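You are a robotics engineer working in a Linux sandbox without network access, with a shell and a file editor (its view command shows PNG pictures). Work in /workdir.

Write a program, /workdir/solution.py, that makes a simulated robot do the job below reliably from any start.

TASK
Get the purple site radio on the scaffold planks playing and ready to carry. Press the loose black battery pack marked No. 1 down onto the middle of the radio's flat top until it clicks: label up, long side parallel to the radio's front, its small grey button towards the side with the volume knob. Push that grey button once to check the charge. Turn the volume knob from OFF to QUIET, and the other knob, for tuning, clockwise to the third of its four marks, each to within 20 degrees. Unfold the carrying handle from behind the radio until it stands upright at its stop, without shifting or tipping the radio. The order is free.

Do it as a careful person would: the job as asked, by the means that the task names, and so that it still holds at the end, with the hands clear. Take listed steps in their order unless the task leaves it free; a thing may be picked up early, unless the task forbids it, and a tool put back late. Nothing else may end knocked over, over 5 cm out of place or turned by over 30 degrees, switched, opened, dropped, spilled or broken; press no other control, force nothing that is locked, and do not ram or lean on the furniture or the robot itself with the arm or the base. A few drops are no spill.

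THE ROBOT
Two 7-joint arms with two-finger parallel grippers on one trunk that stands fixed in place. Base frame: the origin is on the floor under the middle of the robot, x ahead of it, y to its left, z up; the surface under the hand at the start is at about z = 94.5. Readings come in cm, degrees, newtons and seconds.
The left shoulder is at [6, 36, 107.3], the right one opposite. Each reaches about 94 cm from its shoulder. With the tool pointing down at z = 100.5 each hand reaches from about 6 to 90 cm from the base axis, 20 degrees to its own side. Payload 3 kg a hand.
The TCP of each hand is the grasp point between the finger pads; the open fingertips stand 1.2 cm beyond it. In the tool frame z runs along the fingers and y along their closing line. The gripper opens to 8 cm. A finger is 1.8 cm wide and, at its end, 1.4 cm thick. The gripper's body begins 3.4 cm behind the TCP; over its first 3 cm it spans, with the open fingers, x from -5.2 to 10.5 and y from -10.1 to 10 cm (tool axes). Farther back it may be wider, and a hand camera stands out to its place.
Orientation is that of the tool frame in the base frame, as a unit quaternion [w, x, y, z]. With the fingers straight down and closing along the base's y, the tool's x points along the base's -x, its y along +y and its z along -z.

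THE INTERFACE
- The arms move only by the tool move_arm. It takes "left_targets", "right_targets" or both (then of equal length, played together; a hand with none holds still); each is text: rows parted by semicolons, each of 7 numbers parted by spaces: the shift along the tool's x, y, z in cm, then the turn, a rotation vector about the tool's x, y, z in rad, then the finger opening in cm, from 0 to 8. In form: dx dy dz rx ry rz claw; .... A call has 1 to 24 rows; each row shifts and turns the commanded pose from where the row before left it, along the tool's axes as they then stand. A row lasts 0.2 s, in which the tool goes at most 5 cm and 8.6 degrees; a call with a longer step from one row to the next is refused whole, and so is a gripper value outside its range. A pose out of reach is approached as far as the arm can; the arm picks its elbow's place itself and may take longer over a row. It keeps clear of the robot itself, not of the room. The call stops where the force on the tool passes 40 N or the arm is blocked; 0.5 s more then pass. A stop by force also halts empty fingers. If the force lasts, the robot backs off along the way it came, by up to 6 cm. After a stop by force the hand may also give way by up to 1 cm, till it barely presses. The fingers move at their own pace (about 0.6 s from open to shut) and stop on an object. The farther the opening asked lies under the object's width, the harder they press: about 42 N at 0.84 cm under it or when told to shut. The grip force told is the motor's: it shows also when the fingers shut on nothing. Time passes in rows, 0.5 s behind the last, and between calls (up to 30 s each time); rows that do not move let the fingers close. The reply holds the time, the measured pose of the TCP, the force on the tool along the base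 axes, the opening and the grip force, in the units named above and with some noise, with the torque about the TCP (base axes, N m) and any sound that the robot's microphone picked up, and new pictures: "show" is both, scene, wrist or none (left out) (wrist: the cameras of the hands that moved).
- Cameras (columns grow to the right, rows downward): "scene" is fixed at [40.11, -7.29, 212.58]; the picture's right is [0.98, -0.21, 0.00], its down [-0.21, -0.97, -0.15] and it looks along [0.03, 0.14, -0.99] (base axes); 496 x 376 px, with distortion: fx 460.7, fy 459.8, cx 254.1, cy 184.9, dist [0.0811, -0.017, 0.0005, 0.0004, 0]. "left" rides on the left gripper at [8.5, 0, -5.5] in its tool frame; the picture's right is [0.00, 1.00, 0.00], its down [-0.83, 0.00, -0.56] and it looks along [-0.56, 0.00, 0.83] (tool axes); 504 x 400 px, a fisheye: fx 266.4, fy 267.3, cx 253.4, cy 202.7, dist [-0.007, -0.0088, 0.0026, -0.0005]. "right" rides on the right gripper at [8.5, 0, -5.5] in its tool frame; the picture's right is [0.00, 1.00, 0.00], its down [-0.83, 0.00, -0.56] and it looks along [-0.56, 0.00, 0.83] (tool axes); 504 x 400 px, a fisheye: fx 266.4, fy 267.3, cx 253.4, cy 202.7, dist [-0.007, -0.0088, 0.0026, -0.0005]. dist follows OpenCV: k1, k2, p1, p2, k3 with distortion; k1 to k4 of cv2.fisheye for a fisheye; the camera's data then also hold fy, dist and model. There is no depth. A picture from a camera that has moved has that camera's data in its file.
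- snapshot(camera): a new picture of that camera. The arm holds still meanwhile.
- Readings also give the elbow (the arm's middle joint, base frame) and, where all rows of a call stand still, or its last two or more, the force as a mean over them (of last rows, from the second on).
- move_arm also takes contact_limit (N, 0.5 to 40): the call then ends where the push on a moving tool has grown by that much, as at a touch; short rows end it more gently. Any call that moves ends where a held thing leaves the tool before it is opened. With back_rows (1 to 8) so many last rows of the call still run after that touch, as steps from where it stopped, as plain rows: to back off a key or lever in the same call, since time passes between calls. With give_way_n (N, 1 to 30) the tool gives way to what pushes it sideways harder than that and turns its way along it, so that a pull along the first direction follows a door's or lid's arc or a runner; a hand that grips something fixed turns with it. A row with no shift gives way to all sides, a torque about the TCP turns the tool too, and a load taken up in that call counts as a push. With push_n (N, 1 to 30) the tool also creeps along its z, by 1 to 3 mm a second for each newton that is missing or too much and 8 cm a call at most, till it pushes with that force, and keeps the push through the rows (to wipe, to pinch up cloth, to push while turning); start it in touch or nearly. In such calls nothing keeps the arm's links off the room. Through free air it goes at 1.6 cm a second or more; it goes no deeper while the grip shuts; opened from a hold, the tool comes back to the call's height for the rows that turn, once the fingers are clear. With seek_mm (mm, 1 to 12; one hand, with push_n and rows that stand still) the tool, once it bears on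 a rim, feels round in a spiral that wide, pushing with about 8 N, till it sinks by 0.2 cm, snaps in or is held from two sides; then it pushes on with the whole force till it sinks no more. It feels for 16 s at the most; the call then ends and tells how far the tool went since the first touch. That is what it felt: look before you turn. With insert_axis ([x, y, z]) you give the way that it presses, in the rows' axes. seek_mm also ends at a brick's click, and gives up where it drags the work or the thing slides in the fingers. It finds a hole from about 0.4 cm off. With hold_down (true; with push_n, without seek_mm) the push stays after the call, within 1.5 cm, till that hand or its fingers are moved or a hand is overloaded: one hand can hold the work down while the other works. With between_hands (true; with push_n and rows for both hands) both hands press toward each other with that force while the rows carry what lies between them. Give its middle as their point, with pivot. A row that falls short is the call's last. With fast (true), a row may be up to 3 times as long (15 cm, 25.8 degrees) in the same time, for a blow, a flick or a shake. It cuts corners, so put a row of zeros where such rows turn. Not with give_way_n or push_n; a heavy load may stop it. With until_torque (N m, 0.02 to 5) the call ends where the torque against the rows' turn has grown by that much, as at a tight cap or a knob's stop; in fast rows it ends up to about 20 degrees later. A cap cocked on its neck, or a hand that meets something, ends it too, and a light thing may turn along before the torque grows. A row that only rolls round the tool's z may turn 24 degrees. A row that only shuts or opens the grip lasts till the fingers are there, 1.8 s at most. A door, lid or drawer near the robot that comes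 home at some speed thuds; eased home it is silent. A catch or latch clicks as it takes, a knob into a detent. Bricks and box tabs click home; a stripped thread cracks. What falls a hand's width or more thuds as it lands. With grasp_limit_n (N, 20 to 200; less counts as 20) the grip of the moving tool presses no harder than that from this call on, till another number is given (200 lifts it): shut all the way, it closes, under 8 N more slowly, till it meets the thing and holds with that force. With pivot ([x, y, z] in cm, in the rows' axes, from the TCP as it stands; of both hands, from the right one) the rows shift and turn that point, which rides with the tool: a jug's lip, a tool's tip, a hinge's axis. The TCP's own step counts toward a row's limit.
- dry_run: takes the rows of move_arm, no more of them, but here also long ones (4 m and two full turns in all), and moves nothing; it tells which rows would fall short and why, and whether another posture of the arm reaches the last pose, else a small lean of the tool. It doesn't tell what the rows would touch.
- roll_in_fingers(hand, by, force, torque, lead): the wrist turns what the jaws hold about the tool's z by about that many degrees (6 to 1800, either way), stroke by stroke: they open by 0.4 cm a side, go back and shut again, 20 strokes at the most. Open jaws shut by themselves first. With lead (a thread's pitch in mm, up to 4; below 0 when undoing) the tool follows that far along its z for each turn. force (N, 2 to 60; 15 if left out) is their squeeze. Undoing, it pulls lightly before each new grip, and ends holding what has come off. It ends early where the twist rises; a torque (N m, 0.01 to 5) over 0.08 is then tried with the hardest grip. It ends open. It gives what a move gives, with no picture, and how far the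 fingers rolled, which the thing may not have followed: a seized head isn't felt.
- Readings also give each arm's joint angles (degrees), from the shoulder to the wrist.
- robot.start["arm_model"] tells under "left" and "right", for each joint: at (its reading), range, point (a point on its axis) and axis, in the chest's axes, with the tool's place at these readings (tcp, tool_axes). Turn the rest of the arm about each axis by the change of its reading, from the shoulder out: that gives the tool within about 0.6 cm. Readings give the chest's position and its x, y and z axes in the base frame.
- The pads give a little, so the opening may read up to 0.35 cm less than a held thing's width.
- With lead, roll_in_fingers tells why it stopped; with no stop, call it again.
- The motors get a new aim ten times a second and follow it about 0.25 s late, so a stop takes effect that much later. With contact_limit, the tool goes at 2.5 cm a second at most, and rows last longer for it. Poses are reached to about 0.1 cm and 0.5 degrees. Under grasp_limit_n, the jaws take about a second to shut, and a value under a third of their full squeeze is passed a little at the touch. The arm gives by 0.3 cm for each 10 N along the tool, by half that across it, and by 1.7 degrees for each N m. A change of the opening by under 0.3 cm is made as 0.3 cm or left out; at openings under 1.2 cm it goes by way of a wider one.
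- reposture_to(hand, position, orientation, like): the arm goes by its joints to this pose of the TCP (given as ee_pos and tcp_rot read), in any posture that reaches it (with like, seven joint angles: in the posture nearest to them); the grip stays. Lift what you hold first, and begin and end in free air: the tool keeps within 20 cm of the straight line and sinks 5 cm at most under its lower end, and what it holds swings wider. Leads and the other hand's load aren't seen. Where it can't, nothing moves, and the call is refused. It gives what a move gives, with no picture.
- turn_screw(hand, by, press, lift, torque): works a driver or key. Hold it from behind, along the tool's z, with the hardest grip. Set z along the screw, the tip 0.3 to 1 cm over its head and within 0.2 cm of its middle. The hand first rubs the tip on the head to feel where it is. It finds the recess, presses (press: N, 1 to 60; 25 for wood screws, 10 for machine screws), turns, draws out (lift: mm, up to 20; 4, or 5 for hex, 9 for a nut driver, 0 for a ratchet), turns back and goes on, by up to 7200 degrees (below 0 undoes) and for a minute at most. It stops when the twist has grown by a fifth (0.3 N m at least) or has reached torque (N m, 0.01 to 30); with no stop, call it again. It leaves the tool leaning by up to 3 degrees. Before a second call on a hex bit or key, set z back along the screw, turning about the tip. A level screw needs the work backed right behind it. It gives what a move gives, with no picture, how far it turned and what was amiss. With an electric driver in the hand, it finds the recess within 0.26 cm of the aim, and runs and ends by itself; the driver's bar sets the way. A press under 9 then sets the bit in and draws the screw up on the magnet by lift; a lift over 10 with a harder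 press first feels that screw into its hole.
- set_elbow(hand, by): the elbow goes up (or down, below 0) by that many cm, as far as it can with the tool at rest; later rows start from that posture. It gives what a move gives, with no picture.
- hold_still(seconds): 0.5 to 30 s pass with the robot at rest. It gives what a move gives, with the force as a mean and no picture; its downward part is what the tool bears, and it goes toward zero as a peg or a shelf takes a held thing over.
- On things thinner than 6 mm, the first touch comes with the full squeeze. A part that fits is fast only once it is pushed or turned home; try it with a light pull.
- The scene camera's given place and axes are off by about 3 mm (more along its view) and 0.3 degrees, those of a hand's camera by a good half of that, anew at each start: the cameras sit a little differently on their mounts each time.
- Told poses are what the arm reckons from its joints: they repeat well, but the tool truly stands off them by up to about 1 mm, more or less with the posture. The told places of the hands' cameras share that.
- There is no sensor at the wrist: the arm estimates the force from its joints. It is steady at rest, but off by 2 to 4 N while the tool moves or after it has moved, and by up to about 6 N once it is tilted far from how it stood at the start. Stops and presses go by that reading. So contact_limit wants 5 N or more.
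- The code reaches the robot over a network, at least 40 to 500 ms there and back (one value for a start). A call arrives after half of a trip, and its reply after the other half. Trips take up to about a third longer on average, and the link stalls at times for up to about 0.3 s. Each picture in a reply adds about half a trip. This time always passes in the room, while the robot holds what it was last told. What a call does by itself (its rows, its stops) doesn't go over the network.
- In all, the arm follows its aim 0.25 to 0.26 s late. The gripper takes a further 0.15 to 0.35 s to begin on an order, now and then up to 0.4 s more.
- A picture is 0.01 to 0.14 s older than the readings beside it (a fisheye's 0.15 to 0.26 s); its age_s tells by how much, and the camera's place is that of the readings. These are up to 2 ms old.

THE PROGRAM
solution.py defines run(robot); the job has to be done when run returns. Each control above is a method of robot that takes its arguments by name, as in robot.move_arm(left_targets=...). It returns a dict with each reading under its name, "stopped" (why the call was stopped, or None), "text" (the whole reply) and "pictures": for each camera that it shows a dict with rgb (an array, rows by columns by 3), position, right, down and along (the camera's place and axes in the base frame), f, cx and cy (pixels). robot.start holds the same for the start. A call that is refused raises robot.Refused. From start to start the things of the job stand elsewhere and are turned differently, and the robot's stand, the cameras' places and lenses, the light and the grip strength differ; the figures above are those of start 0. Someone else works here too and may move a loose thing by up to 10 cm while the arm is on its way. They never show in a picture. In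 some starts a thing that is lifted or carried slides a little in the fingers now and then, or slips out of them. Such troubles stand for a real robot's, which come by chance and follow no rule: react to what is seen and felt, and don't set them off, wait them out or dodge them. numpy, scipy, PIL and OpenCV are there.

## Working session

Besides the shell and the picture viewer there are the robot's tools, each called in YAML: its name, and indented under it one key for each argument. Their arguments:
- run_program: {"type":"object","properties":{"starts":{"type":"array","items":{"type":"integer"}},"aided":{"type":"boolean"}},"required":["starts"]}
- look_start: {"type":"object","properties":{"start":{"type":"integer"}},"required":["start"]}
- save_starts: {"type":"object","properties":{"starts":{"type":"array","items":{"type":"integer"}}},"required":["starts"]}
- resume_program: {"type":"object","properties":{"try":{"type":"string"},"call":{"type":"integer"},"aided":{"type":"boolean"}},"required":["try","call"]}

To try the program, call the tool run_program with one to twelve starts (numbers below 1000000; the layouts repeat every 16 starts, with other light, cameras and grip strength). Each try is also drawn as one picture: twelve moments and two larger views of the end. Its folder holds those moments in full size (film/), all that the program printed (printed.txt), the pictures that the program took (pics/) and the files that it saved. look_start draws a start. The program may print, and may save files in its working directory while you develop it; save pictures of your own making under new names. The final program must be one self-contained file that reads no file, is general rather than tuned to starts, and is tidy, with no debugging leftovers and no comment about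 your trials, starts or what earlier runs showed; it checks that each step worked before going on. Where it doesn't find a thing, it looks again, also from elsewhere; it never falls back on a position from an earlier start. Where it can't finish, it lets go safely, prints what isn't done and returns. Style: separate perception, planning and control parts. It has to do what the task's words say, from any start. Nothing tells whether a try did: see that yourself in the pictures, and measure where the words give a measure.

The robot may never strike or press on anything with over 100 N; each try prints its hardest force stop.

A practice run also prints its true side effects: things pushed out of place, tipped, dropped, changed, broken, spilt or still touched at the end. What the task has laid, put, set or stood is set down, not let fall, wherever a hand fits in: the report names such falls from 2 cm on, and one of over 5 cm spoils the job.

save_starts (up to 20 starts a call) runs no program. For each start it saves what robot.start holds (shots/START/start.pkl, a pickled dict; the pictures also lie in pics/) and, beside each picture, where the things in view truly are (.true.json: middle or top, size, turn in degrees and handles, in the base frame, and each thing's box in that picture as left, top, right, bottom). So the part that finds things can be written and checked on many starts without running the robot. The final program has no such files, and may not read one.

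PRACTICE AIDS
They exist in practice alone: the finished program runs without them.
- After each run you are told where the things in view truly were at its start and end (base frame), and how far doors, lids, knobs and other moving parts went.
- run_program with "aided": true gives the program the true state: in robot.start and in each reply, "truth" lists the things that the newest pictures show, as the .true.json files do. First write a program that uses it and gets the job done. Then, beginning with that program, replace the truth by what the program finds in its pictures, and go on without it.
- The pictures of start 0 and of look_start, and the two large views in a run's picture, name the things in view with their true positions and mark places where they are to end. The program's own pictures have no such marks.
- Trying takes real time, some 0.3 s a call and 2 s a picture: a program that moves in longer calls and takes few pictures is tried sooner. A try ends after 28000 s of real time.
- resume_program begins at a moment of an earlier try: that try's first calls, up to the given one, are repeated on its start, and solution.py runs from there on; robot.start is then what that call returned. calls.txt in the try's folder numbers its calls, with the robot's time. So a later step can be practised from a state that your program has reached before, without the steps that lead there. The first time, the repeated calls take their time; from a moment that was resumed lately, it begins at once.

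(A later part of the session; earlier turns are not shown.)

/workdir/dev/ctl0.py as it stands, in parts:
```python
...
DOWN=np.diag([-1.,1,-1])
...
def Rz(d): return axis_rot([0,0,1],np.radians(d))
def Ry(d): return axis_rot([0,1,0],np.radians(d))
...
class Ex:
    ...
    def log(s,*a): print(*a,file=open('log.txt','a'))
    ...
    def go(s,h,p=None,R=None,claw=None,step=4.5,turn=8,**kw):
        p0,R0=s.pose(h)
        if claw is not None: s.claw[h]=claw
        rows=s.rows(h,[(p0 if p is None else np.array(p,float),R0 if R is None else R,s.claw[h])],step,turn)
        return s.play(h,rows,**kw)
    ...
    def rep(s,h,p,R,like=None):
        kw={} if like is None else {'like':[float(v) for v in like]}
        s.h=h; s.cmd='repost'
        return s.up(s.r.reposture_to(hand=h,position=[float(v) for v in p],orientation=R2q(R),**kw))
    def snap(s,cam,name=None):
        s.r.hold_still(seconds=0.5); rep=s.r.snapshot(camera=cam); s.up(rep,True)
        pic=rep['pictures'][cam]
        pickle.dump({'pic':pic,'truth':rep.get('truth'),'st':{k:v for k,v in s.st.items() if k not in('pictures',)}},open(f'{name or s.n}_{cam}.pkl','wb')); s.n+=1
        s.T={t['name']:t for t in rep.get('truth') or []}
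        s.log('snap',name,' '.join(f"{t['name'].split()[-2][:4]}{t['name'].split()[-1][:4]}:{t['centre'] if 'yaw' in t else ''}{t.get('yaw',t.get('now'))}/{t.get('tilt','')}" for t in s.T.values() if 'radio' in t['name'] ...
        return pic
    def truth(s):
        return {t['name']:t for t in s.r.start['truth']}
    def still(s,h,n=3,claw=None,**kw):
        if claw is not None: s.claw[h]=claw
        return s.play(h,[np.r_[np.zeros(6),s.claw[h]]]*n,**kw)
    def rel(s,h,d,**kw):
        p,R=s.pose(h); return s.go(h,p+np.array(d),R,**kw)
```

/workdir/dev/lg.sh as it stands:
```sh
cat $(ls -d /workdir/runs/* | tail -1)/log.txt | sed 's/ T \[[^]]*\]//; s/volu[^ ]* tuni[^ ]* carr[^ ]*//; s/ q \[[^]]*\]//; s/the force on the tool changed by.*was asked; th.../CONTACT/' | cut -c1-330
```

resume_program:
  try: "004_start5"
  call: 88
  aided: true

```text
start 5: the program ran to its end; ended at 163 s after 49 calls; force stops 0; side effects: battery is still touched; picture: runs/007_start5/film.png
truly, at the start (base frame, cm): site radio middle [56.6, 11.3, 108.3], turned -90.0 degrees; battery gauge button middle [46.0, -8.0, 100.7], slid to -0.0 (shut 0.0, open 0.3); radio volume knob middle [48.5, 16.3, 108.0], turned to 0.0 degrees (shut 0.0, open 180.0); radio tuning knob middle [48.5, 6.3, 108.0], turned to 0.0 degrees (shut 0.0, open 210.0); radio carrying handle middle [76.2, 11.3, 118.8], turned to -0.0 degrees (shut 0.0, open 90.0)
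truly, at the end (base frame, cm): site radio middle [56.6, 11.3, 108.3], turned -90.0 degrees; battery gauge button middle [59.0, 13.4, 127.4], slid to -0.0 (shut 0.0, open 0.3); radio volume knob middle [48.5, 16.3, 108.0], turned to 0.0 degrees (shut 0.0, open 180.0); radio tuning knob middle [48.5, 6.3, 108.0], turned to 0.0 degrees (shut 0.0, open 210.0); radio carrying handle middle [76.2, 11.3, 118.8], turned to -0.0 degrees (shut 0.0, open 90.0); battery pack middle [59.0, 11.4, 124.0], turned -90.0 degrees; adhesive cartridge middle [85.8, 9.2, 96.9], turned 93.0 degrees; masking tape roll middle [85.4, 26.8, 96.9], turned 0.0 degrees
truly, parts that move: battery gauge button slides from 0 (shut) to 3 (open) mm: -0 at the start, -0 to -0 on the way, -0 at the end; radio volume knob turns from 0 (shut) to 180 (open) degrees: 0 at the start, 0 to 0 on the way, 0 at the end; radio tuning knob turns from 0 (shut) to 210 (open) degrees: 0 at the start, 0 to 0 on the way, 0 at the end; radio carrying handle turns from 0 (shut) to 90 (open) degrees: -0 at the start, -0 to -0 on the way, -0 at the end
```

```bash
cd /workdir; bash dev/lg.sh | grep -v '^l [127]  .*[0-9]  $'
```

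```text
l 11 {'contact_limit': 8} > 100.4 [57.86, 11.19, 124.68] F [-0.5, -0.3, -0.4] w 8.0 0.1  
l 12  > 106.8 [57.18, 11.31, 124.69] F [-2.3, 0.2, 20.2] w 7.2 37.8  
snap p siteradi:[56.5, 11.3, 108.3]-90.0/0 gaugbutt:-0.0/  battpack:[57.1, 11.4, 123.6]-90.0/0
l 3  > 111.1 [57.32, 11.31, 125.28] F [-0.7, -0.3, -6.3] w 7.2 38.2  
l 12  > 115.0 [56.69, 11.38, 124.64] F [-2.3, 1.1, 23.5] w 7.2 37.8  
snap p siteradi:[56.6, 11.3, 108.3]-90.0/0 gaugbutt:-0.0/  battpack:[56.7, 11.5, 123.6]-90.0/0
l 3  > 119.4 [56.81, 11.38, 125.01] F [-0.3, 0.0, -6.2] w 7.2 37.6  
l 12  > 123.4 [56.11, 11.26, 124.58] F [-3.3, 0.0, 21.2] w 7.2 37.7  
snap p siteradi:[56.5, 11.3, 108.3]-90.0/0 gaugbutt:-0.0/  battpack:[56.1, 11.4, 123.6]-90.0/0
l 3  > 127.8 [56.25, 11.26, 125.06] F [-0.2, -0.5, -6.1] w 7.2 37.5  
l 12  > 131.7 [55.63, 11.32, 124.57] F [-3.2, 2.6, 22.9] w 7.2 37.1  
snap p siteradi:[56.5, 11.3, 108.3]-90.0/0 gaugbutt:-0.0/  battpack:[55.6, 11.4, 123.6]-90.0/0
l 3  > 136.0 [55.8, 11.34, 125.05] F [-0.4, 0.1, -6.2] w 7.2 37.9  
l 12  > 140.0 [55.04, 11.28, 124.54] F [-4.8, 2.1, 23.2] w 7.2 38.0  
snap p siteradi:[56.5, 11.3, 108.3]-90.0/0 gaugbutt:-0.0/  battpack:[55.0, 11.4, 123.6]-90.0/0
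l 3  > 144.3 [55.22, 11.25, 125.05] F [-1.3, -0.3, -7.1] w 7.2 38.1  
l 12  > 149.3 [58.18, 11.34, 124.56] F [-0.7, 1.0, 21.9] w 7.2 38.0  
snap p siteradi:[56.5, 11.3, 108.3]-90.0/0 gaugbutt:-0.0/  battpack:[58.2, 11.4, 123.6]-90.0/0
l 3  > 153.6 [58.38, 11.35, 125.08] F [-1.2, 1.0, -5.5] w 7.2 37.8  
l 12  > 157.5 [58.92, 11.26, 124.53] F [-0.4, 1.0, 21.6] w 7.2 37.9  
snap p siteradi:[56.6, 11.3, 108.3]-90.0/0 gaugbutt:-0.0/  battpack:[58.9, 11.4, 123.6]-90.0/0
l 3  > 161.8 [58.98, 11.28, 124.97] F [-0.9, -0.9, -7.1] w 7.2 37.9  
snap p1 siteradi:[56.6, 11.3, 108.3]-90.0/0 gaugbutt:-0.0/  battpack:[59.0, 11.4, 124.0]-90.0/0
```

```bash
cd /workdir/dev && cat > e5.py <<'EOF'
def run(robot):
    E=Ex(robot)
    c=np.array([56.6,11.3,0]); R=Rz(-90)@DOWN
    E.go('left',[57.8,11.3,130],R,claw=8); E.still('left',1)
    E.go('left',[57.8,11.3,124.7],R,step=0.5,contact_limit=8); E.still('left',1,claw=0)
    E.rel('left',[0,0,0.8])
    for dx in [1.1,0.5,0.0]:
        E.go('left',[c[0]+dx,11.3,125.3],R,step=0.5)
        r=E.rel('left',[0,0,-2.3],step=0.2)
        for k in range(6):
            r=E.rel('left',[0,0,-0.25],step=0.2)
            if r['stopped'] or 'click' in r['text']: break
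        E.snap('left','p')
        E.go('left',[c[0]+dx,11.3,127],R,step=0.5); E.still('left')
        if 'click' in r['text']: break
    E.snap('left','p1')
EOF
cat kin.py ctl0.py e5.py > ../solution.py
```

```text
(no output)
```

resume_program:
  try: "004_start5"
  call: 88
  aided: true

```text
start 5: the program ran to its end; ended at 139 s after 37 calls; force stops 3, the hardest at 44 N; side effects: battery is still touched; picture: runs/008_start5/film.png
truly, at the start (base frame, cm): site radio middle [56.6, 11.3, 108.3], turned -90.0 degrees; battery gauge button middle [46.0, -8.0, 100.7], slid to -0.0 (shut 0.0, open 0.3); radio volume knob middle [48.5, 16.3, 108.0], turned to 0.0 degrees (shut 0.0, open 180.0); radio tuning knob middle [48.5, 6.3, 108.0], turned to 0.0 degrees (shut 0.0, open 210.0); radio carrying handle middle [76.2, 11.3, 118.8], turned to -0.0 degrees (shut 0.0, open 90.0)
truly, at the end (base frame, cm): site radio middle [56.6, 11.3, 108.3], turned -90.0 degrees; battery gauge button middle [56.6, 13.4, 128.6], slid to -0.0 (shut 0.0, open 0.3); radio volume knob middle [48.5, 16.3, 108.0], turned to 0.0 degrees (shut 0.0, open 180.0); radio tuning knob middle [48.5, 6.3, 108.0], turned to 0.0 degrees (shut 0.0, open 210.0); radio carrying handle middle [76.2, 11.3, 118.8], turned to -0.0 degrees (shut 0.0, open 90.0); battery pack middle [56.6, 11.4, 125.2], turned -90.0 degrees; adhesive cartridge middle [85.8, 9.2, 96.9], turned 93.0 degrees; masking tape roll middle [85.4, 26.8, 96.9], turned 0.0 degrees
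truly, parts that move: battery gauge button slides from 0 (shut) to 3 (open) mm: -0 at the start, -0 to -0 on the way, -0 at the end; radio volume knob turns from 0 (shut) to 180 (open) degrees: 0 at the start, 0 to 0 on the way, 0 at the end; radio tuning knob turns from 0 (shut) to 210 (open) degrees: 0 at the start, 0 to 0 on the way, 0 at the end; radio carrying handle turns from 0 (shut) to 90 (open) degrees: -0 at the start, -0 to -0 on the way, -0 at the end
```

```bash
cd /workdir; bash dev/lg.sh | tail -n +5
```

```text
l 1  > 102.8 [57.88, 11.24, 125.22] F [-0.7, -0.3, -6.3] w 7.2 38.4  
l 1  > 103.6 [57.7, 11.29, 125.56] F [-1.2, -1.9, -6.6] w 7.2 37.9  
l 12  > 106.6 [57.59, 11.3, 124.66] F [-1.2, 0.9, 20.6] w 7.2 37.8  
l 2  > 107.5 [57.59, 11.3, 124.66] F [-1.4, 0.9, 24.3] w 7.2 37.9  
l 2  > 108.5 [57.56, 11.3, 124.66] F [-1.8, 1.2, 29.8] w 7.2 37.6  
l 2  > 109.5 [57.5, 11.31, 124.66] F [-1.9, 1.3, 33.3] w 7.2 37.2  
l 2  > 110.5 [57.49, 11.31, 124.65] F [-1.9, 2.2, 38.2] w 7.2 37.4  
l 2  > 111.5 [57.6, 11.3, 124.63] F [-1.4, -0.3, -3.2] w 7.2 37.7 stopped in row 2 (left hand): the force on the tool passed its limit at 42 N (the readings ['stops so far: 1, the hardest at 42 N']
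snap p siteradi:[56.6, 11.3, 108.3]-90.0/0 gaugbutt:-0.0/  battpack:[57.6, 11.4, 123.6]-90.0/0
l 5  > 114.2 [57.71, 11.34, 126.9] F [-0.8, -0.4, -6.9] w 7.2 37.7  ['stops so far: 1, the hardest at 42 N']
l 3  > 115.4 [57.71, 11.35, 126.92] F [-0.8, -0.4, -6.8] w 7.2 38.3  ['stops so far: 1, the hardest at 42 N']
l 4  > 116.7 [57.07, 11.26, 125.49] F [0.6, -0.6, 1.4] w 7.2 36.7  ['stops so far: 1, the hardest at 42 N']
l 12  > 119.8 [56.92, 11.26, 125.43] F [-2.2, 0.3, 0.6] w 7.2 38.1 stopped in row 12 (left hand): the force on the tool passed its limit at 44 N (the reading ['stops so far: 2, the hardest at 44 N']
l 2  > 120.7 [56.9, 11.26, 125.4] F [-1.2, -0.8, 3.9] w 7.2 37.9  ['stops so far: 2, the hardest at 44 N']
l 2  > 121.7 [56.9, 11.22, 125.39] F [-2.2, -1.2, 10.4] w 7.2 37.4  ['stops so far: 2, the hardest at 44 N']
l 2  > 122.7 [56.86, 11.22, 125.39] F [-1.6, -1.1, 13.3] w 7.2 37.5  ['stops so far: 2, the hardest at 44 N']
l 2  > 123.6 [56.87, 11.22, 125.39] F [-2.0, -0.8, 17.1] w 7.2 37.9  ['stops so far: 2, the hardest at 44 N']
l 2  > 124.6 [56.83, 11.24, 125.36] F [-2.5, -0.5, 22.4] w 7.2 37.6  ['stops so far: 2, the hardest at 44 N']
l 2  > 125.6 [56.78, 11.24, 125.36] F [-2.4, -0.3, 25.3] w 7.2 37.7  ['stops so far: 2, the hardest at 44 N']
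snap p siteradi:[56.5, 11.3, 108.3]-90.0/1 gaugbutt:-0.0/  battpack:[56.8, 11.3, 123.6]-90.0/1
l 4  > 128.2 [57.27, 11.33, 125.37] F [-0.8, -0.2, -4.4] w 7.2 37.7  ['stops so far: 2, the hardest at 44 N']
l 3  > 129.3 [57.28, 11.32, 125.37] F [-0.4, -0.1, -6.3] w 7.2 37.7  ['stops so far: 2, the hardest at 44 N']
l 2  > 130.3 [56.64, 11.33, 125.38] F [-0.6, 0.4, -4.4] w 7.2 37.3  ['stops so far: 2, the hardest at 44 N']
l 12  > 133.3 [56.46, 11.3, 125.35] F [-3.8, 1.6, 37.7] w 7.2 37.4  ['stops so far: 2, the hardest at 44 N']
l 2  > 134.2 [56.47, 11.28, 125.33] F [-1.2, -0.7, -0.7] w 7.2 38.0 stopped in row 2 (left hand): the force on the tool passed its limit at 41 N (the readings ['stops so far: 3, the hardest at 44 N']
snap p siteradi:[56.6, 11.3, 108.3]-90.0/0 gaugbutt:-0.0/  battpack:[56.5, 11.4, 123.6]-90.0/0
l 4  > 136.7 [56.65, 11.3, 126.95] F [-0.1, -0.5, -6.2] w 7.2 37.9  ['stops so far: 3, the hardest at 44 N']
l 3  > 137.9 [56.64, 11.32, 126.95] F [-0.2, -0.3, -6.1] w 7.2 38.3  ['stops so far: 3, the hardest at 44 N']
snap p1 siteradi:[56.6, 11.3, 108.3]-90.0/0 gaugbutt:-0.0/  battpack:[56.6, 11.4, 125.2]-90.0/0
```

```bash
cd /workdir/dev && cat > e5.py <<'EOF'
def run(robot):
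    E=Ex(robot)
    c=np.array([56.6,11.3,0]); R=Rz(-90)@DOWN
    E.go('left',[57.8,11.3,130],R,claw=8); E.still('left',1)
    E.go('left',[57.8,11.3,124.7],R,step=0.5,contact_limit=8); E.still('left',1,claw=0)
    E.rel('left',[0,0,0.8])
    for dx,R in [(1.1,R),(1.1,Rz(90)@DOWN)]:
        E.go('left',[c[0]+dx,11.3,126],R if R[1,0]>0 else DOWN,step=0.5)
        E.go('left',[c[0]+dx,11.3,126],R,step=0.5)
        E.rel('left',[0,0,-3],step=0.3,contact_limit=6)
        r=E.still('left',20,push_n=30); E.snap('left','p')
        for k in range(6):
            E.rel('left',[0,0,0.35],step=0.2)
        E.snap('left','p')
EOF
cat kin.py ctl0.py e5.py > ../solution.py
```

```text
(no output)
```

resume_program:
  try: "004_start5"
  call: 88
  aided: true

```text
start 5: the program ran to its end; ended at 140 s after 33 calls; force stops 0; side effects: battery is still touched; picture: runs/009_start5/film.png
truly, at the start (base frame, cm): site radio middle [56.6, 11.3, 108.3], turned -90.0 degrees; battery gauge button middle [46.0, -8.0, 100.7], slid to -0.0 (shut 0.0, open 0.3); radio volume knob middle [48.5, 16.3, 108.0], turned to 0.0 degrees (shut 0.0, open 180.0); radio tuning knob middle [48.5, 6.3, 108.0], turned to 0.0 degrees (shut 0.0, open 210.0); radio carrying handle middle [76.2, 11.3, 118.8], turned to -0.0 degrees (shut 0.0, open 90.0)
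truly, at the end (base frame, cm): site radio middle [56.6, 11.3, 108.3], turned -90.0 degrees; battery gauge button middle [57.7, 9.1, 127.4], slid to -0.0 (shut 0.0, open 0.3); radio volume knob middle [48.5, 16.3, 108.0], turned to 0.0 degrees (shut 0.0, open 180.0); radio tuning knob middle [48.5, 6.3, 108.0], turned to 0.0 degrees (shut 0.0, open 210.0); radio carrying handle middle [76.2, 11.3, 118.8], turned to -0.0 degrees (shut 0.0, open 90.0); battery pack middle [57.7, 11.1, 124.0], turned 90.0 degrees; adhesive cartridge middle [85.8, 9.2, 96.9], turned 93.0 degrees; masking tape roll middle [85.4, 26.8, 96.9], turned 0.0 degrees
truly, parts that move: battery gauge button slides from 0 (shut) to 3 (open) mm: -0 at the start, -0 to -0 on the way, -0 at the end; radio volume knob turns from 0 (shut) to 180 (open) degrees: 0 at the start, 0 to 0 on the way, 0 at the end; radio tuning knob turns from 0 (shut) to 210 (open) degrees: 0 at the start, 0 to 0 on the way, 0 at the end; radio carrying handle turns from 0 (shut) to 90 (open) degrees: -0 at the start, -0 to -0 on the way, -0 at the end
```

```bash
cd /workdir; bash dev/lg.sh | tail -n +5
```

```text
l 1  > 102.8 [57.86, 11.2, 125.23] F [-1.2, -0.2, -7.2] w 7.2 37.9  
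l 2  > 103.8 [57.75, 11.36, 126.2] F [0.0, 0.6, -6.2] w 7.2 37.9  
l 1  > 104.6 [57.65, 11.29, 126.05] F [-1.0, 0.8, -6.5] w 7.2 37.9  
l 10 {'contact_limit': 6} > 106.6 [57.66, 11.27, 124.69] F [0.1, 0.2, -5.5] w 7.2 38.0 stopped in row 7 (left hand): CONTACT 
l 20 {'push_n': 30} > 111.1 [57.53, 11.26, 124.7] F [-0.5, 1.0, 25.4] w 7.2 37.8  
snap p siteradi:[56.5, 11.3, 108.3]-90.0/0 gaugbutt:-0.0/  battpack:[57.5, 11.4, 123.6]-90.0/0
l 2  > 113.3 [57.58, 11.26, 124.7] F [0.0, 0.8, 18.1] w 7.2 38.1  
l 2  > 114.2 [57.62, 11.27, 124.68] F [-0.5, 0.5, 11.7] w 7.2 37.2  
l 2  > 115.2 [57.61, 11.27, 124.68] F [0.2, 0.1, 5.6] w 7.2 37.7  
l 2  > 116.2 [57.65, 11.27, 124.68] F [0.8, -0.2, -0.5] w 7.2 38.0  
l 2  > 117.1 [57.68, 11.28, 124.73] F [-1.5, -0.9, -6.6] w 7.2 38.1  
l 2  > 118.1 [57.63, 11.3, 125.15] F [-0.7, 0.2, -6.4] w 7.2 37.9  
snap p siteradi:[56.6, 11.3, 108.3]-90.0/0 gaugbutt:-0.0/  battpack:[57.6, 11.4, 124.1]-90.0/0
l 12  > 122.3 [57.76, 11.3, 126.06] F [0.1, 0.2, -6.8] w 7.2 37.8  
l 12  > 125.2 [57.69, 11.3, 125.91] F [-0.4, 0.4, -7.5] w 7.2 37.9  
l 10 {'contact_limit': 6} > 127.1 [57.74, 11.31, 124.72] F [-0.4, 0.7, -6.2] w 7.2 38.1 stopped in row 6 (left hand): CONTACT 
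l 20 {'push_n': 30} > 131.7 [57.55, 11.3, 124.67] F [-2.7, 1.4, 24.2] w 7.2 37.4  
snap p siteradi:[56.5, 11.3, 108.3]-90.0/0 gaugbutt:-0.0/  battpack:[57.5, 11.1, 123.6]90.0/0
l 2  > 133.8 [57.62, 11.28, 124.68] F [-1.9, 1.9, 17.3] w 7.2 37.5  
l 2  > 134.8 [57.65, 11.28, 124.68] F [-2.1, 1.8, 12.3] w 7.2 37.4  
l 2  > 135.8 [57.67, 11.28, 124.68] F [-0.8, 1.2, 6.4] w 7.2 37.4  
l 2  > 136.7 [57.66, 11.28, 124.68] F [-0.2, 0.3, 3.1] w 7.2 37.8  
l 2  > 137.8 [57.69, 11.27, 124.71] F [-0.7, -0.4, -5.1] w 7.2 37.5  
l 2  > 138.8 [57.74, 11.27, 125.13] F [-0.8, 0.4, -6.1] w 7.2 37.4  
snap p siteradi:[56.6, 11.3, 108.3]-90.0/0 gaugbutt:-0.0/  battpack:[57.7, 11.1, 124.0]90.0/0
```

```bash
cd /workdir/dev && cat > e5.py <<'EOF'
def run(robot):
    E=Ex(robot)
    c=np.array([56.6,11.3,0]); R=Rz(-90)@DOWN
    E.go('left',[57.8,11.3,130],R,claw=8); E.still('left',1)
    E.go('left',[57.8,11.3,124.7],R,step=0.5,contact_limit=8); E.still('left',1,claw=0)
    E.rel('left',[0,0,0.8])
    for dx,dy in [(1.55,-.1),(1.9,-.1),(2.3,-.1),(2.8,-.1),(3.4,-.1),(1.55,0.5),(1.55,-0.7)]:
        E.go('left',[c[0]+dx,11.3+dy,125.6],R,step=0.5)
        E.rel('left',[0,0,-3],step=0.3,contact_limit=6)
        r=E.still('left',20,push_n=30); E.snap('left','p')
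        if 'click' in r['text']: break
        E.rel('left',[0,0,2.3],step=0.3)
EOF
cat kin.py ctl0.py e5.py > ../solution.py
```

```text
(no output)
```

resume_program:
  try: "004_start5"
  call: 88
  aided: true

```text
start 5: the program ran to its end; ended at 178 s after 47 calls; force stops 0; side effects: battery is still touched; picture: runs/010_start5/film.png
truly, at the start (base frame, cm): site radio middle [56.6, 11.3, 108.3], turned -90.0 degrees; battery gauge button middle [46.0, -8.0, 100.7], slid to -0.0 (shut 0.0, open 0.3); radio volume knob middle [48.5, 16.3, 108.0], turned to 0.0 degrees (shut 0.0, open 180.0); radio tuning knob middle [48.5, 6.3, 108.0], turned to 0.0 degrees (shut 0.0, open 210.0); radio carrying handle middle [76.2, 11.3, 118.8], turned to -0.0 degrees (shut 0.0, open 90.0)
truly, at the end (base frame, cm): site radio middle [56.6, 11.3, 108.3], turned -90.0 degrees; battery gauge button middle [58.1, 12.7, 127.6], slid to -0.0 (shut 0.0, open 0.3); radio volume knob middle [48.5, 16.3, 108.0], turned to 0.0 degrees (shut 0.0, open 180.0); radio tuning knob middle [48.5, 6.3, 108.0], turned to 0.0 degrees (shut 0.0, open 210.0); radio carrying handle middle [76.2, 11.3, 118.8], turned to -0.0 degrees (shut 0.0, open 90.0); battery pack middle [58.1, 10.7, 124.3], turned -90.0 degrees; adhesive cartridge middle [85.8, 9.2, 96.9], turned 93.0 degrees; masking tape roll middle [85.4, 26.8, 96.9], turned 0.0 degrees
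truly, parts that move: battery gauge button slides from 0 (shut) to 3 (open) mm: -0 at the start, -0 to -0 on the way, -0 at the end; radio volume knob turns from 0 (shut) to 180 (open) degrees: 0 at the start, 0 to 0 on the way, 0 at the end; radio tuning knob turns from 0 (shut) to 210 (open) degrees: 0 at the start, 0 to 0 on the way, 0 at the end; radio carrying handle turns from 0 (shut) to 90 (open) degrees: -0 at the start, -0 to -0 on the way, -0 at the end; bit case lid turns from 0 (shut) to 120 (open) degrees: -0 at the start, -0 to -0 on the way, -0 at the end
```

```bash
cd /workdir; bash dev/lg.sh | grep 'snap\|push_n\|heard'
```

```text
l 20 {'push_n': 30} > 109.9 [57.97, 11.26, 124.68] F [-1.4, 0.9, 24.6] w 7.2 37.9  
snap p siteradi:[56.5, 11.3, 108.3]-90.0/0 gaugbutt:-0.0/  battpack:[57.9, 11.4, 123.6]-90.0/0
l 20 {'push_n': 30} > 120.3 [58.33, 11.18, 124.63] F [-0.9, 0.2, 23.9] w 7.2 37.7  
snap p siteradi:[56.5, 11.3, 108.3]-90.0/0 gaugbutt:-0.0/  battpack:[58.3, 11.3, 123.6]-90.0/0
l 20 {'push_n': 30} > 131.0 [58.81, 11.19, 124.62] F [-0.2, 1.4, 24.0] w 7.2 37.5  
snap p siteradi:[56.6, 11.3, 108.3]-90.0/0 gaugbutt:-0.0/  battpack:[58.8, 11.3, 123.6]-90.0/0
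l 20 {'push_n': 30} > 141.7 [59.33, 11.21, 124.59] F [-0.6, -0.3, 23.4] w 7.2 38.1  
snap p siteradi:[56.6, 11.3, 108.3]-90.0/0 gaugbutt:-0.0/  battpack:[59.3, 11.3, 123.6]-90.0/0
l 20 {'push_n': 30} > 152.3 [59.86, 11.22, 124.55] F [-0.9, 1.6, 24.4] w 7.2 37.9  
snap p siteradi:[56.6, 11.3, 108.3]-90.0/0 gaugbutt:-0.0/  battpack:[59.8, 11.4, 123.6]-90.0/0
l 20 {'push_n': 30} > 163.5 [57.94, 11.76, 124.51] F [-0.7, 0.8, 23.9] w 7.2 38.1  
snap p siteradi:[56.5, 11.3, 108.3]-90.0/0 gaugbutt:-0.0/  battpack:[57.9, 11.9, 123.6]-90.0/0
l 20 {'push_n': 30} > 174.3 [58.02, 10.57, 124.52] F [-1.7, 1.2, 23.8] w 7.2 37.5  
snap p siteradi:[56.6, 11.3, 108.3]-90.0/0 gaugbutt:-0.0/  battpack:[58.0, 10.7, 123.6]-90.0/0
```

```bash
cd /workdir/dev && cat > e5.py <<'EOF'
def run(robot):
    E=Ex(robot)
    c=np.array([56.6,11.3,0]); R=Rz(-90)@DOWN
    E.go('left',[57.8,11.3,130],R,claw=8); E.still('left',1)
    E.go('left',[57.8,11.3,124.7],R,step=0.5,contact_limit=8); E.still('left',1,claw=0)
    E.rel('left',[0,0,0.8])
    for dx,dy in [(1.65,-.1),(2.1,-.1),(2.7,-.1)]:
        E.go('left',[c[0]+dx,11.3+dy,125.6],R,step=0.5)
        E.rel('left',[0,0,-3],step=0.3,contact_limit=6)
        r=E.still('left',20,push_n=30)
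        if 'click' in r['text']: return
        r=E.rel('left',[0,0,-0.65],step=0.2); E.snap('left','p')
        if 'click' in r['text']: return
        E.rel('left',[0,0,3],step=0.3)
    E.go('left',[c[0]+1.4,11.2,125.2],R,step=0.5)
    r=E.still('left',5,push_n=30,seek_mm=12); E.snap('left','p'); E.log(r['text'][-600:])
EOF
cat kin.py ctl0.py e5.py > ../solution.py
```

```text
(no output)
```

resume_program:
  try: "004_start5"
  call: 88
  aided: true

```text
start 5: the program ran to its end; ended at 160 s after 30 calls; force stops 0; side effects: battery is still touched; picture: runs/011_start5/film.png
truly, at the start (base frame, cm): site radio middle [56.6, 11.3, 108.3], turned -90.0 degrees; battery gauge button middle [46.0, -8.0, 100.7], slid to -0.0 (shut 0.0, open 0.3); radio volume knob middle [48.5, 16.3, 108.0], turned to 0.0 degrees (shut 0.0, open 180.0); radio tuning knob middle [48.5, 6.3, 108.0], turned to 0.0 degrees (shut 0.0, open 210.0); radio carrying handle middle [76.2, 11.3, 118.8], turned to -0.0 degrees (shut 0.0, open 90.0)
truly, at the end (base frame, cm): site radio middle [56.6, 11.3, 108.3], turned -90.0 degrees; battery gauge button middle [58.5, 13.2, 126.9], slid to -0.0 (shut 0.0, open 0.3); radio volume knob middle [48.5, 16.3, 108.0], turned to 0.0 degrees (shut 0.0, open 180.0); radio tuning knob middle [48.5, 6.3, 108.0], turned to 0.0 degrees (shut 0.0, open 210.0); radio carrying handle middle [76.2, 11.3, 118.8], turned to -0.0 degrees (shut 0.0, open 90.0); battery pack middle [58.4, 11.2, 123.6], turned -90.0 degrees; adhesive cartridge middle [85.8, 9.2, 96.9], turned 93.0 degrees; masking tape roll middle [85.4, 26.8, 96.9], turned 0.0 degrees
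truly, parts that move: battery gauge button slides from 0 (shut) to 3 (open) mm: -0 at the start, -0 to -0 on the way, -0 at the end; radio volume knob turns from 0 (shut) to 180 (open) degrees: 0 at the start, 0 to 0 on the way, 0 at the end; radio tuning knob turns from 0 (shut) to 210 (open) degrees: 0 at the start, 0 to 0 on the way, 0 at the end; radio carrying handle turns from 0 (shut) to 90 (open) degrees: -0 at the start, -0 to -0 on the way, -0 at the end; bit case lid turns from 0 (shut) to 120 (open) degrees: -0 at the start, -0 to -0 on the way, -0 at the end
```

```bash
cd /workdir; bash dev/lg.sh | grep -v '^left\|^right\|^chest' | tail -n +6
```

```text
l 2  > 103.8 [58.22, 11.22, 125.83] F [-0.1, -0.1, -6.2] w 7.2 37.9  
l 10 {'contact_limit': 6} > 105.6 [58.2, 11.23, 124.71] F [-0.7, -0.3, -6.4] w 7.2 37.9 stopped in row 6 (left hand): CONTACT 
l 20 {'push_n': 30} > 110.2 [58.12, 11.22, 124.67] F [-1.1, 1.4, 23.6] w 7.2 38.0  
l 4  > 111.6 [58.0, 11.21, 124.66] F [-2.6, 0.5, 35.4] w 7.2 37.9  
snap p siteradi:[56.5, 11.3, 108.3]-90.0/0 gaugbutt:-0.0/  battpack:[58.0, 11.3, 123.6]-90.0/0
l 10  > 115.3 [58.26, 11.24, 125.37] F [-0.4, -0.2, -6.1] w 7.2 38.0  
l 1  > 116.1 [58.67, 11.23, 125.64] F [0.0, -0.6, -6.3] w 7.2 38.2  
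l 10 {'contact_limit': 6} > 117.9 [58.68, 11.21, 124.67] F [-1.5, -0.7, -5.4] w 7.2 37.4 stopped in row 6 (left hand): CONTACT 
l 20 {'push_n': 30} > 122.5 [58.58, 11.2, 124.68] F [-0.3, 0.8, 23.5] w 7.2 37.5  
l 4  > 123.8 [58.57, 11.2, 124.68] F [-0.9, 2.3, 36.9] w 7.2 37.8  
snap p siteradi:[56.5, 11.3, 108.3]-90.0/0 gaugbutt:-0.0/  battpack:[58.5, 11.3, 123.6]-90.0/0
l 10  > 127.6 [58.73, 11.15, 125.32] F [-1.3, 0.1, -6.5] w 7.2 38.0  
l 2  > 128.5 [59.24, 11.21, 125.57] F [-1.0, -0.4, -7.2] w 7.2 37.4  
l 10 {'contact_limit': 6} > 130.3 [59.24, 11.28, 124.65] F [-1.2, 0.2, -6.9] w 7.2 37.9 stopped in row 6 (left hand): CONTACT 
l 20 {'push_n': 30} > 134.9 [59.13, 11.25, 124.65] F [0.4, 1.5, 22.3] w 7.2 37.8  
l 4  > 136.2 [59.11, 11.25, 124.65] F [0.4, 1.8, 34.4] w 7.2 37.7  
snap p siteradi:[56.5, 11.3, 108.3]-90.0/0 gaugbutt:-0.0/  battpack:[59.1, 11.4, 123.6]-90.0/0
l 10  > 140.0 [59.29, 11.25, 125.33] F [-1.4, -0.4, -7.1] w 7.2 37.8  
l 3  > 141.1 [57.96, 11.2, 125.21] F [-0.7, -0.6, -5.7] w 7.2 37.4  
l 5 {'push_n': 30, 'seek_mm': 12} > 158.5 [58.49, 11.09, 124.42] F [-0.5, 1.8, 2.3] w 7.2 37.4  ['the left tool went since the first touch: [0.57, -0.09, -0.21]']
snap p siteradi:[56.6, 11.3, 108.3]-90.0/0 gaugbutt:-0.0/  battpack:[58.4, 11.2, 123.6]-90.0/0
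64.2]
the left tool went since the first touch: [0.57, -0.09, -0.21]
```

```bash
cd /workdir/dev && cat > e6.py <<'EOF'
def run(robot):
    E=Ex(robot)
    T=E.truth(); c=np.array(T['site radio']['centre']); b=np.array(T['battery gauge button']['centre'])+[2,0,0]
    E.go('left',[25,40,140],DOWN)
    E.go('right',[b[0],b[1],128]); E.go('right',[b[0],b[1],105]); E.snap('right','bat1')
    b=np.array(E.T['battery pack']['centre']); yaw=E.T['battery pack']['yaw']
    E.go('right',[b[0],b[1],103],Rz(yaw)@DOWN)
    E.go('right',[b[0],b[1],98.6],step=0.5,contact_limit=8)
    E.still('right',1,claw=0)
    E.go('right',[b[0],b[1],128],step=3)
    E.go('right',[c[0]-1,c[1]-6,128],DOWN,step=3)
    E.go('right',[c[0]-1,c[1]-6,123],DOWN,step=0.4,contact_limit=6)
    E.still('right',1,claw=8); E.rel('right',[0,0,4.5],step=1); E.snap('right','bat9')
    E.go('right',[35,-25,135])
    b=np.array(E.T['battery pack']['centre']); yaw=E.T['battery pack']['yaw']
    E.go('left',[b[0],b[1],138],Rz(yaw)@DOWN)
    E.go('left',[b[0],b[1],129])
    E.go('left',[b[0],b[1],b[2]+1.2],step=0.5,contact_limit=8)
    E.still('left',1,claw=0); E.rel('left',[0,0,2],step=1); R=Rz(-90)@DOWN
    E.go('left',[c[0]+1.4,c[1],b[2]+3.2],R,step=2); E.snap('left','seat3')
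    pts=sorted([(x,y) for x in np.arange(-3,3.1,1) for y in np.arange(-3,3.1,1)],key=lambda p:np.hypot(*p))
    for dx,dy in pts:
        E.go('left',[c[0]+1.5+dx,c[1]+dy,125.4],R,step=2)
        r=E.rel('left',[0,0,-2.7],step=0.4)
        if 'heard' in r['text']: break
        r=E.still('left',2)
        if 'heard' in r['text']: break
        E.rel('left',[0,0,2.7],step=1)
    E.snap('left','seat6')
EOF
cat kin.py ctl0.py e6.py > ../solution.py
```

```text
(no output)
```

run_program:
  starts: [14]
  aided: true

```text
start 14: the program ran to its end; ended at 291 s after 204 calls; force stops 0; side effects: battery is still touched; battery key is still touched; picture: runs/012_start14/film.png
truly, at the start (base frame, cm): site radio middle [56.6, 9.0, 108.3], turned -90.0 degrees; battery gauge button middle [46.0, -18.0, 100.7], slid to -0.0 (shut 0.0, open 0.3); radio volume knob middle [48.5, 14.0, 108.0], turned to 0.0 degrees (shut 0.0, open 180.0); radio tuning knob middle [48.5, 4.0, 108.0], turned to 0.0 degrees (shut 0.0, open 210.0); radio carrying handle middle [76.2, 9.0, 118.8], turned to -0.0 degrees (shut 0.0, open 90.0)
truly, at the end (base frame, cm): site radio middle [56.6, 9.0, 108.3], turned -90.0 degrees; battery gauge button middle [61.1, 12.9, 126.7], slid to 0.19 (shut 0.0, open 0.3); radio volume knob middle [48.5, 14.0, 108.0], turned to 0.0 degrees (shut 0.0, open 180.0); radio tuning knob middle [48.5, 4.0, 108.0], turned to 0.0 degrees (shut 0.0, open 210.0); radio carrying handle middle [76.2, 9.0, 118.8], turned to -0.0 degrees (shut 0.0, open 90.0); battery pack middle [61.1, 10.9, 123.6], turned -90.0 degrees; masking tape roll middle [85.4, 24.5, 96.9], turned 0.0 degrees; adhesive cartridge middle [85.8, -0.8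, 96.9], turned 93.0 degrees; bit holder middle [83.0, 33.0, 95.4], turned -40.0 degrees; bit case lid middle [94.2, 16.8, 97.6], turned to -0.0 degrees (shut 0.0, open 120.0); driver bit middle [93.8, 17.5, 95.2], turned 5.0 degrees; bit case middle [94.2, 17.0, 95.9], turned 5.0 degrees; driver bit middle [93.6, 19.5, 95.2], turned 5.0 degrees; driver bit middle [94.6, 16.5, 95.2], turned 5.0 degrees; driver bit middle [94.5, 18.5, 95.2], turned 5.0 degrees; screw gun middle [37.4, 43.6, 98.1], turned -155.0 degrees
truly, parts that move: battery gauge button slides from 0 (shut) to 3 (open) mm: -0 at the start, -0 to 1.9 on the way, 1.9 at the end; radio volume knob turns from 0 (shut) to 180 (open) degrees: 0 at the start, 0 to 0 on the way, 0 at the end; radio tuning knob turns from 0 (shut) to 210 (open) degrees: 0 at the start, 0 to 0 on the way, 0 at the end; radio carrying handle turns from 0 (shut) to 90 (open) degrees: -0 at the start, -0 to -0 on the way, -0 at the end; screw gun bit turns from 0 (shut) to 360 (open) degrees: -0.2 at the start, -0.2 to -0.2 on the way, -0.2 at the end; screw gun trigger slides from 0 (shut) to 8 (open) mm: -0 at the start, -0 to -0 on the way, -0 at the end; laser pendulum switch turns from 0 (shut) to 60 (open) degrees: -0 at the start, -0 to -0 on the way, -0 at the end; bit case lid turns from 0 (shut) to 120 (open) degrees: -0 at the start, -0 to -0 on the way, -0 at the end
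```

```bash
cd /workdir; bash dev/lg.sh | grep 'snap\|heard\|stopped'; bash dev/lg.sh | grep '^l 7' | cut -c1-70 | (head -4; echo ...; tail -3); bash dev/lg.sh | tail -4
```

```text
snap bat1 siteradi:[56.6, 9.0, 108.3]-90.0/0 gaugbutt:-0.0/  battpack:[48.0, -18.0, 97.4]0.0/0
r 13 {'contact_limit': 6} > 20.5 [55.6, 2.98, 124.72] F [1.7, -1.3, -7.7] w 7.2 29.3 stopped in row 11 (right hand): the force on the tool changed by as much as was asked; the 
snap bat9 siteradi:[56.6, 9.0, 108.3]-90.0/0 gaugbutt:-0.0/  battpack:[55.6, 3.0, 123.6]0.0/0
snap seat3 siteradi:[56.6, 9.0, 108.3]-90.0/0 gaugbutt:-0.0/  battpack:[58.0, 8.9, 125.6]-90.0/0
l 7  > 289.3 [61.07, 10.96, 123.65] F [3.3, -1.1, 13.5] w 7.2 29.5  ['heard: click']
snap seat6 siteradi:[56.6, 9.0, 108.3]-90.0/0 gaugbutt:0.19/  battpack:[61.1, 10.9, 123.6]-90.0/0
l 7  > 45.1 [57.99, 9.01, 124.56] F [0.0, 1.8, 28.0] w 7.2 29.5  
l 7  > 50.4 [56.94, 8.99, 124.53] F [-0.8, 1.4, 28.2] w 7.2 29.2  
l 7  > 55.7 [58.02, 7.98, 124.51] F [1.6, 0.8, 26.5] w 7.2 28.8  
l 7  > 61.3 [58.01, 10.01, 124.5] F [0.6, 2.2, 30.4] w 7.2 29.0  
...
l 3  > 286.2 [61.11, 7.03, 125.34] F [0.6, 1.7, -6.5] w 7.2 28.8  
l 2  > 287.2 [61.0, 11.0, 125.49] F [0.7, -0.3, -4.8] w 7.2 29.1  
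l 7  > 289.3 [61.07, 10.96, 123.65] F [3.3, -1.1, 13.5] w 7.2 29.5  ['heard: click']
snap seat6 siteradi:[56.6, 9.0, 108.3]-90.0/0 gaugbutt:0.19/  battpack:[61.1, 10.9, 123.6]-90.0/0
```

```bash
cd /workdir/dev && grep -n '' ../runs/012_start14/calls.txt | sed -n '22,30p'; cat > e5.py <<'EOF'
def run(robot):
    E=Ex(robot)
    c=np.array([56.6,11.3,0]); R=Rz(-90)@DOWN
    E.go('left',[57.8,11.3,130],R,claw=8); E.still('left',1)
    E.go('left',[57.8,11.3,124.7],R,step=0.5,contact_limit=8); E.still('left',1,claw=0)
    E.rel('left',[0,0,0.8])
    E.go('left',[c[0]+1.6,11.2,125.6],R,step=0.5)
    E.rel('left',[0,0,-3],step=0.3,contact_limit=6)
    r=E.still('left',20,push_n=30); E.snap('left','p')
    E.rel('left',[0,0,1.1],step=0.2)
    for k in range(6):
        E.rel('left',[0,0,0.15],step=0.2)
    E.go('left',[c[0]+1.45,11.2,125.3],R,step=0.5)
    E.rel('left',[0,0,-3],step=0.3,contact_limit=6)
    E.still('left',1,claw=8); E.rel('left',[0,0,6]); E.still('left',1,claw=0); E.snap('left','p')
    E.go('left',[c[0]+1.5,10.8,126],R,step=0.4,contact_limit=6)
    r=E.still('left',20,push_n=30); E.rel('left',[0,0,-0.3]); E.snap('left','p')
    E.rel('left',[0,0,7]); E.still('left',1,claw=8)
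    E.go('left',[58,11.3,124.7],R,step=0.5,contact_limit=8); E.still('left',1,claw=0)
    for k in range(6):
        E.rel('left',[0,0,0.15],step=0.2)
    E.snap('left','p')
EOF
cat kin.py ctl0.py e5.py > ../solution.py
```

```text
22:22 40.8 s move_arm
23:23 42.0 s hold_still
24:24 42.1 s snapshot
25:25 43.0 s move_arm
26:26 45.1 s move_arm
27:27 46.1 s move_arm
28:28 47.5 s move_arm
29:29 48.3 s move_arm
30:30 50.4 s move_arm
```

resume_program:
  try: "004_start5"
  call: 88
  aided: true

```text
start 5: the program ran to its end; ended at 148 s after 41 calls; force stops 0; side effects: battery is still touched; picture: runs/013_start5/film.png
truly, at the start (base frame, cm): site radio middle [56.6, 11.3, 108.3], turned -90.0 degrees; battery gauge button middle [46.0, -8.0, 100.7], slid to -0.0 (shut 0.0, open 0.3); radio volume knob middle [48.5, 16.3, 108.0], turned to 0.0 degrees (shut 0.0, open 180.0); radio tuning knob middle [48.5, 6.3, 108.0], turned to 0.0 degrees (shut 0.0, open 210.0); radio carrying handle middle [76.2, 11.3, 118.8], turned to -0.0 degrees (shut 0.0, open 90.0)
truly, at the end (base frame, cm): site radio middle [56.6, 11.3, 108.3], turned -90.0 degrees; battery gauge button middle [58.0, 13.2, 127.8], slid to -0.0 (shut 0.0, open 0.3); radio volume knob middle [48.5, 16.3, 108.0], turned to 0.0 degrees (shut 0.0, open 180.0); radio tuning knob middle [48.5, 6.3, 108.0], turned to 0.0 degrees (shut 0.0, open 210.0); radio carrying handle middle [76.2, 11.3, 118.8], turned to -0.0 degrees (shut 0.0, open 90.0); battery pack middle [58.0, 11.2, 124.5], turned -90.0 degrees; adhesive cartridge middle [85.8, 9.2, 96.9], turned 93.0 degrees; masking tape roll middle [85.4, 26.8, 96.9], turned 0.0 degrees
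truly, parts that move: battery gauge button slides from 0 (shut) to 3 (open) mm: -0 at the start, -0 to -0 on the way, -0 at the end; radio volume knob turns from 0 (shut) to 180 (open) degrees: 0 at the start, 0 to 0 on the way, 0 at the end; radio tuning knob turns from 0 (shut) to 210 (open) degrees: 0 at the start, 0 to 0 on the way, 0 at the end; radio carrying handle turns from 0 (shut) to 90 (open) degrees: -0 at the start, -0 to -0 on the way, -0 at the end
```

```bash
cd /workdir; bash dev/lg.sh | tail -n +7 | cut -c1-150
```

```text
l 10 {'contact_limit': 6} > 105.4 [58.18, 11.17, 124.68] F [0.3, -0.9, -5.7] w 7.2 38.4 stopped in row 6 (left hand): CONTACT 
l 20 {'push_n': 30} > 110.0 [58.07, 11.17, 124.66] F [-1.2, -0.8, 24.3] w 7.2 37.9  
snap p siteradi:[56.6, 11.3, 108.3]-90.0/0 gaugbutt:-0.0/  battpack:[58.0, 11.2, 123.6]-90.0/0
l 6  > 112.9 [58.17, 11.16, 124.67] F [-1.1, 1.4, 4.3] w 7.2 38.2  
l 1  > 113.7 [58.18, 11.16, 124.67] F [-1.0, 1.3, 2.2] w 7.2 37.9  
l 1  > 114.5 [58.19, 11.15, 124.67] F [-0.2, 0.3, -0.3] w 7.2 37.2  
l 1  > 115.2 [58.2, 11.16, 124.67] F [-0.5, -0.8, -2.5] w 7.2 38.3  
l 1  > 116.0 [58.22, 11.16, 124.67] F [-0.9, -0.4, -5.6] w 7.2 38.0  
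l 1  > 116.8 [58.19, 11.19, 124.88] F [-1.1, 0.1, -6.1] w 7.2 38.1  
l 1  > 117.5 [58.2, 11.2, 124.98] F [0.0, -0.5, -6.7] w 7.2 37.9  
l 1  > 118.3 [58.09, 11.23, 125.33] F [0.0, 0.3, -6.2] w 7.2 37.7  
l 10 {'contact_limit': 6} > 119.9 [58.07, 11.22, 124.65] F [-1.6, -1.1, -5.5] w 7.2 38.0 stopped in row 5 (left hand): CONTACT 
l 1  > 121.0 [58.06, 11.21, 124.67] F [-0.9, -0.5, 0.1] w 8.0 0.1  
l 2  > 122.0 [58.08, 11.26, 130.65] F [-1.0, -1.1, -0.1] w 8.0 0.1  
l 1  > 123.8 [58.07, 11.25, 130.63] F [-0.7, -0.8, 0.2] w 0.0 29.4  
snap p siteradi:[56.6, 11.3, 108.3]-90.0/0 gaugbutt:-0.0/  battpack:[58.0, 11.3, 123.6]-90.0/0
l 12 {'contact_limit': 6} > 127.5 [57.98, 10.93, 127.81] F [-0.6, 0.8, -0.1] w 0.0 30.0 stopped in row 10 (left hand): CONTACT
l 20 {'push_n': 30} > 132.1 [57.84, 10.92, 127.79] F [-1.1, 1.0, 30.3] w 0.0 29.5  
l 1  > 132.9 [57.88, 10.92, 127.79] F [-0.8, -0.1, 33.9] w 0.0 29.4  
snap p siteradi:[56.6, 11.3, 108.3]-90.0/0 gaugbutt:-0.0/  battpack:[57.9, 11.3, 123.6]-90.0/0
l 2  > 135.0 [58.08, 10.91, 132.77] F [-1.4, 0.0, 0.2] w 0.0 29.0  
l 1  > 136.4 [58.08, 10.98, 132.86] F [-0.8, 0.4, 0.6] w 8.0 0.0  
l 17 {'contact_limit': 8} > 140.3 [58.04, 11.29, 124.72] F [-1.0, 0.2, 0.6] w 8.0 0.1  
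l 1  > 142.0 [58.02, 11.29, 124.71] F [0.7, -0.4, 6.0] w 7.2 37.9  
l 1  > 142.8 [58.02, 11.29, 124.71] F [-0.5, -0.6, -1.9] w 7.2 37.7  
l 1  > 143.6 [58.04, 11.3, 124.77] F [-0.8, 0.4, -5.9] w 7.2 38.2  
l 1  > 144.3 [58.09, 11.29, 124.97] F [-0.8, -0.6, -6.7] w 7.2 38.5  
l 1  > 145.1 [58.04, 11.21, 125.12] F [-0.5, -0.1, -7.4] w 7.2 38.0  
l 1  > 145.9 [58.08, 11.22, 125.5] F [-0.9, -0.5, -7.3] w 7.2 38.0  
l 1  > 146.6 [57.98, 11.24, 125.58] F [-1.1, -0.5, -7.0] w 7.2 37.7  
snap p siteradi:[56.6, 11.3, 108.3]-90.0/0 gaugbutt:-0.0/  battpack:[58.0, 11.2, 124.5]-90.0/0
```

```bash
cd /workdir/dev && cat > e5.py <<'EOF'
def run(robot):
    E=Ex(robot)
    c=np.array([56.6,11.3,0]); R=Rz(-90)@DOWN
    E.go('left',[57.8,11.3,130],R,claw=8); E.still('left',1)
    E.go('left',[57.8,11.3,124.7],R,step=0.5,contact_limit=8); E.still('left',1,claw=0)
    E.rel('left',[0,0,0.8])
    E.go('left',[c[0]+1.45,11.2,125.3],R,step=0.5)
    E.rel('left',[0,0,-3],step=0.3,contact_limit=6)
    E.still('left',1,claw=8); E.rel('left',[0,0,6]); E.still('left',1,claw=0); E.snap('left','p')
    E.go('left',[c[0]+1.5,10.8,126],R,step=0.4,contact_limit=6)
    r=E.still('left',20,push_n=30); E.rel('left',[0,0,-0.3]); E.snap('left','p')
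    E.rel('left',[0,0,12])
    F=Ry(-90)@DOWN@Rz(180)
    E.rep('right',[30,0,120],F,[50,10,10,125,-110,75,-40])
    E.go('right',[34,11.3,110],F); E.snap('right','f0')
    E.go('right',[42,16.3,108],F@Rz(90),claw=3); E.snap('right','f1')
    E.go('right',[47.4,16.3,108],step=0.5,contact_limit=6); E.snap('right','f2')
    E.still('right',1,claw=0,grasp_limit_n=20); E.still('right')
    for a in [60,30,0]:
        E.go('right',[47.4,16.3,108],F@Rz(90)@Rz(90-a),turn=6); E.snap('right',f'f3')
    E.still('right',1,claw=3)
    E.go('right',[42,16.3,108]); E.go('right',[38,16.3,108],F@Rz(90));E.go('right',[34,11.3,110],F); E.snap('right','f4')
    E.go('left',[58,2,132],R)
    E.go('left',[58,2,124.5],R)
    E.go('left',[58,6,124.5],R,step=0.3,contact_limit=5); E.snap('left','p')
    for k in range(3):
        E.rel('left',[0,0.2,0]); E.snap('left','p')
    E.snap('right','f5')
EOF
cat kin.py ctl0.py e5.py > ../solution.py
```

```text
(no output)
```

resume_program:
  try: "004_start5"
  call: 88
  aided: true

```text
start 5: the program ran to its end; ended at 172 s after 61 calls; force stops 0; side effects: none; picture: runs/014_start5/film.png
truly, at the start (base frame, cm): site radio middle [56.6, 11.3, 108.3], turned -90.0 degrees; battery gauge button middle [46.0, -8.0, 100.7], slid to -0.0 (shut 0.0, open 0.3); radio volume knob middle [48.5, 16.3, 108.0], turned to 0.0 degrees (shut 0.0, open 180.0); radio tuning knob middle [48.5, 6.3, 108.0], turned to 0.0 degrees (shut 0.0, open 210.0); radio carrying handle middle [76.2, 11.3, 118.8], turned to -0.0 degrees (shut 0.0, open 90.0)
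truly, at the end (base frame, cm): site radio middle [56.6, 11.3, 108.3], turned -90.0 degrees; battery gauge button middle [58.0, 15.2, 126.9], slid to -0.0 (shut 0.0, open 0.3); radio volume knob middle [48.5, 16.3, 108.0], turned to 90.2 degrees (shut 0.0, open 180.0); radio tuning knob middle [48.5, 6.3, 108.0], turned to 0.0 degrees (shut 0.0, open 210.0); radio carrying handle middle [76.2, 11.3, 118.8], turned to -0.0 degrees (shut 0.0, open 90.0); battery pack middle [58.0, 13.2, 123.6], turned -90.0 degrees; adhesive cartridge middle [85.8, 9.2, 96.9], turned 93.0 degrees; screw gun middle [37.4, 53.6, 98.1], turned -155.0 degrees; masking tape roll middle [85.4, 26.8, 96.9], turned 0.0 degrees; screw gun trigger middle [39.4, 53.6, 98.1], slid to -0.0 (shut 0.0, open 0.8)
truly, parts that move: battery gauge button slides from 0 (shut) to 3 (open) mm: -0 at the start, -0 to -0 on the way, -0 at the end; radio volume knob turns from 0 (shut) to 180 (open) degrees: 0 at the start, 0 to 90.3 on the way, 90.2 at the end; radio tuning knob turns from 0 (shut) to 210 (open) degrees: 0 at the start, 0 to 0 on the way, 0 at the end; radio carrying handle turns from 0 (shut) to 90 (open) degrees: -0 at the start, -0 to -0 on the way, -0 at the end; screw gun bit turns from 0 (shut) to 360 (open) degrees: -0.2 at the start, -0.2 to -0.2 on the way, -0.2 at the end; screw gun trigger slides from 0 (shut) to 8 (open) mm: -0 at the start, -0 to -0 on the way, -0 at the end; laser pendulum switch turns from 0 (shut) to 60 (open) degrees: -0 at the start, -0 to -0 on the way, -0 at the end
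```

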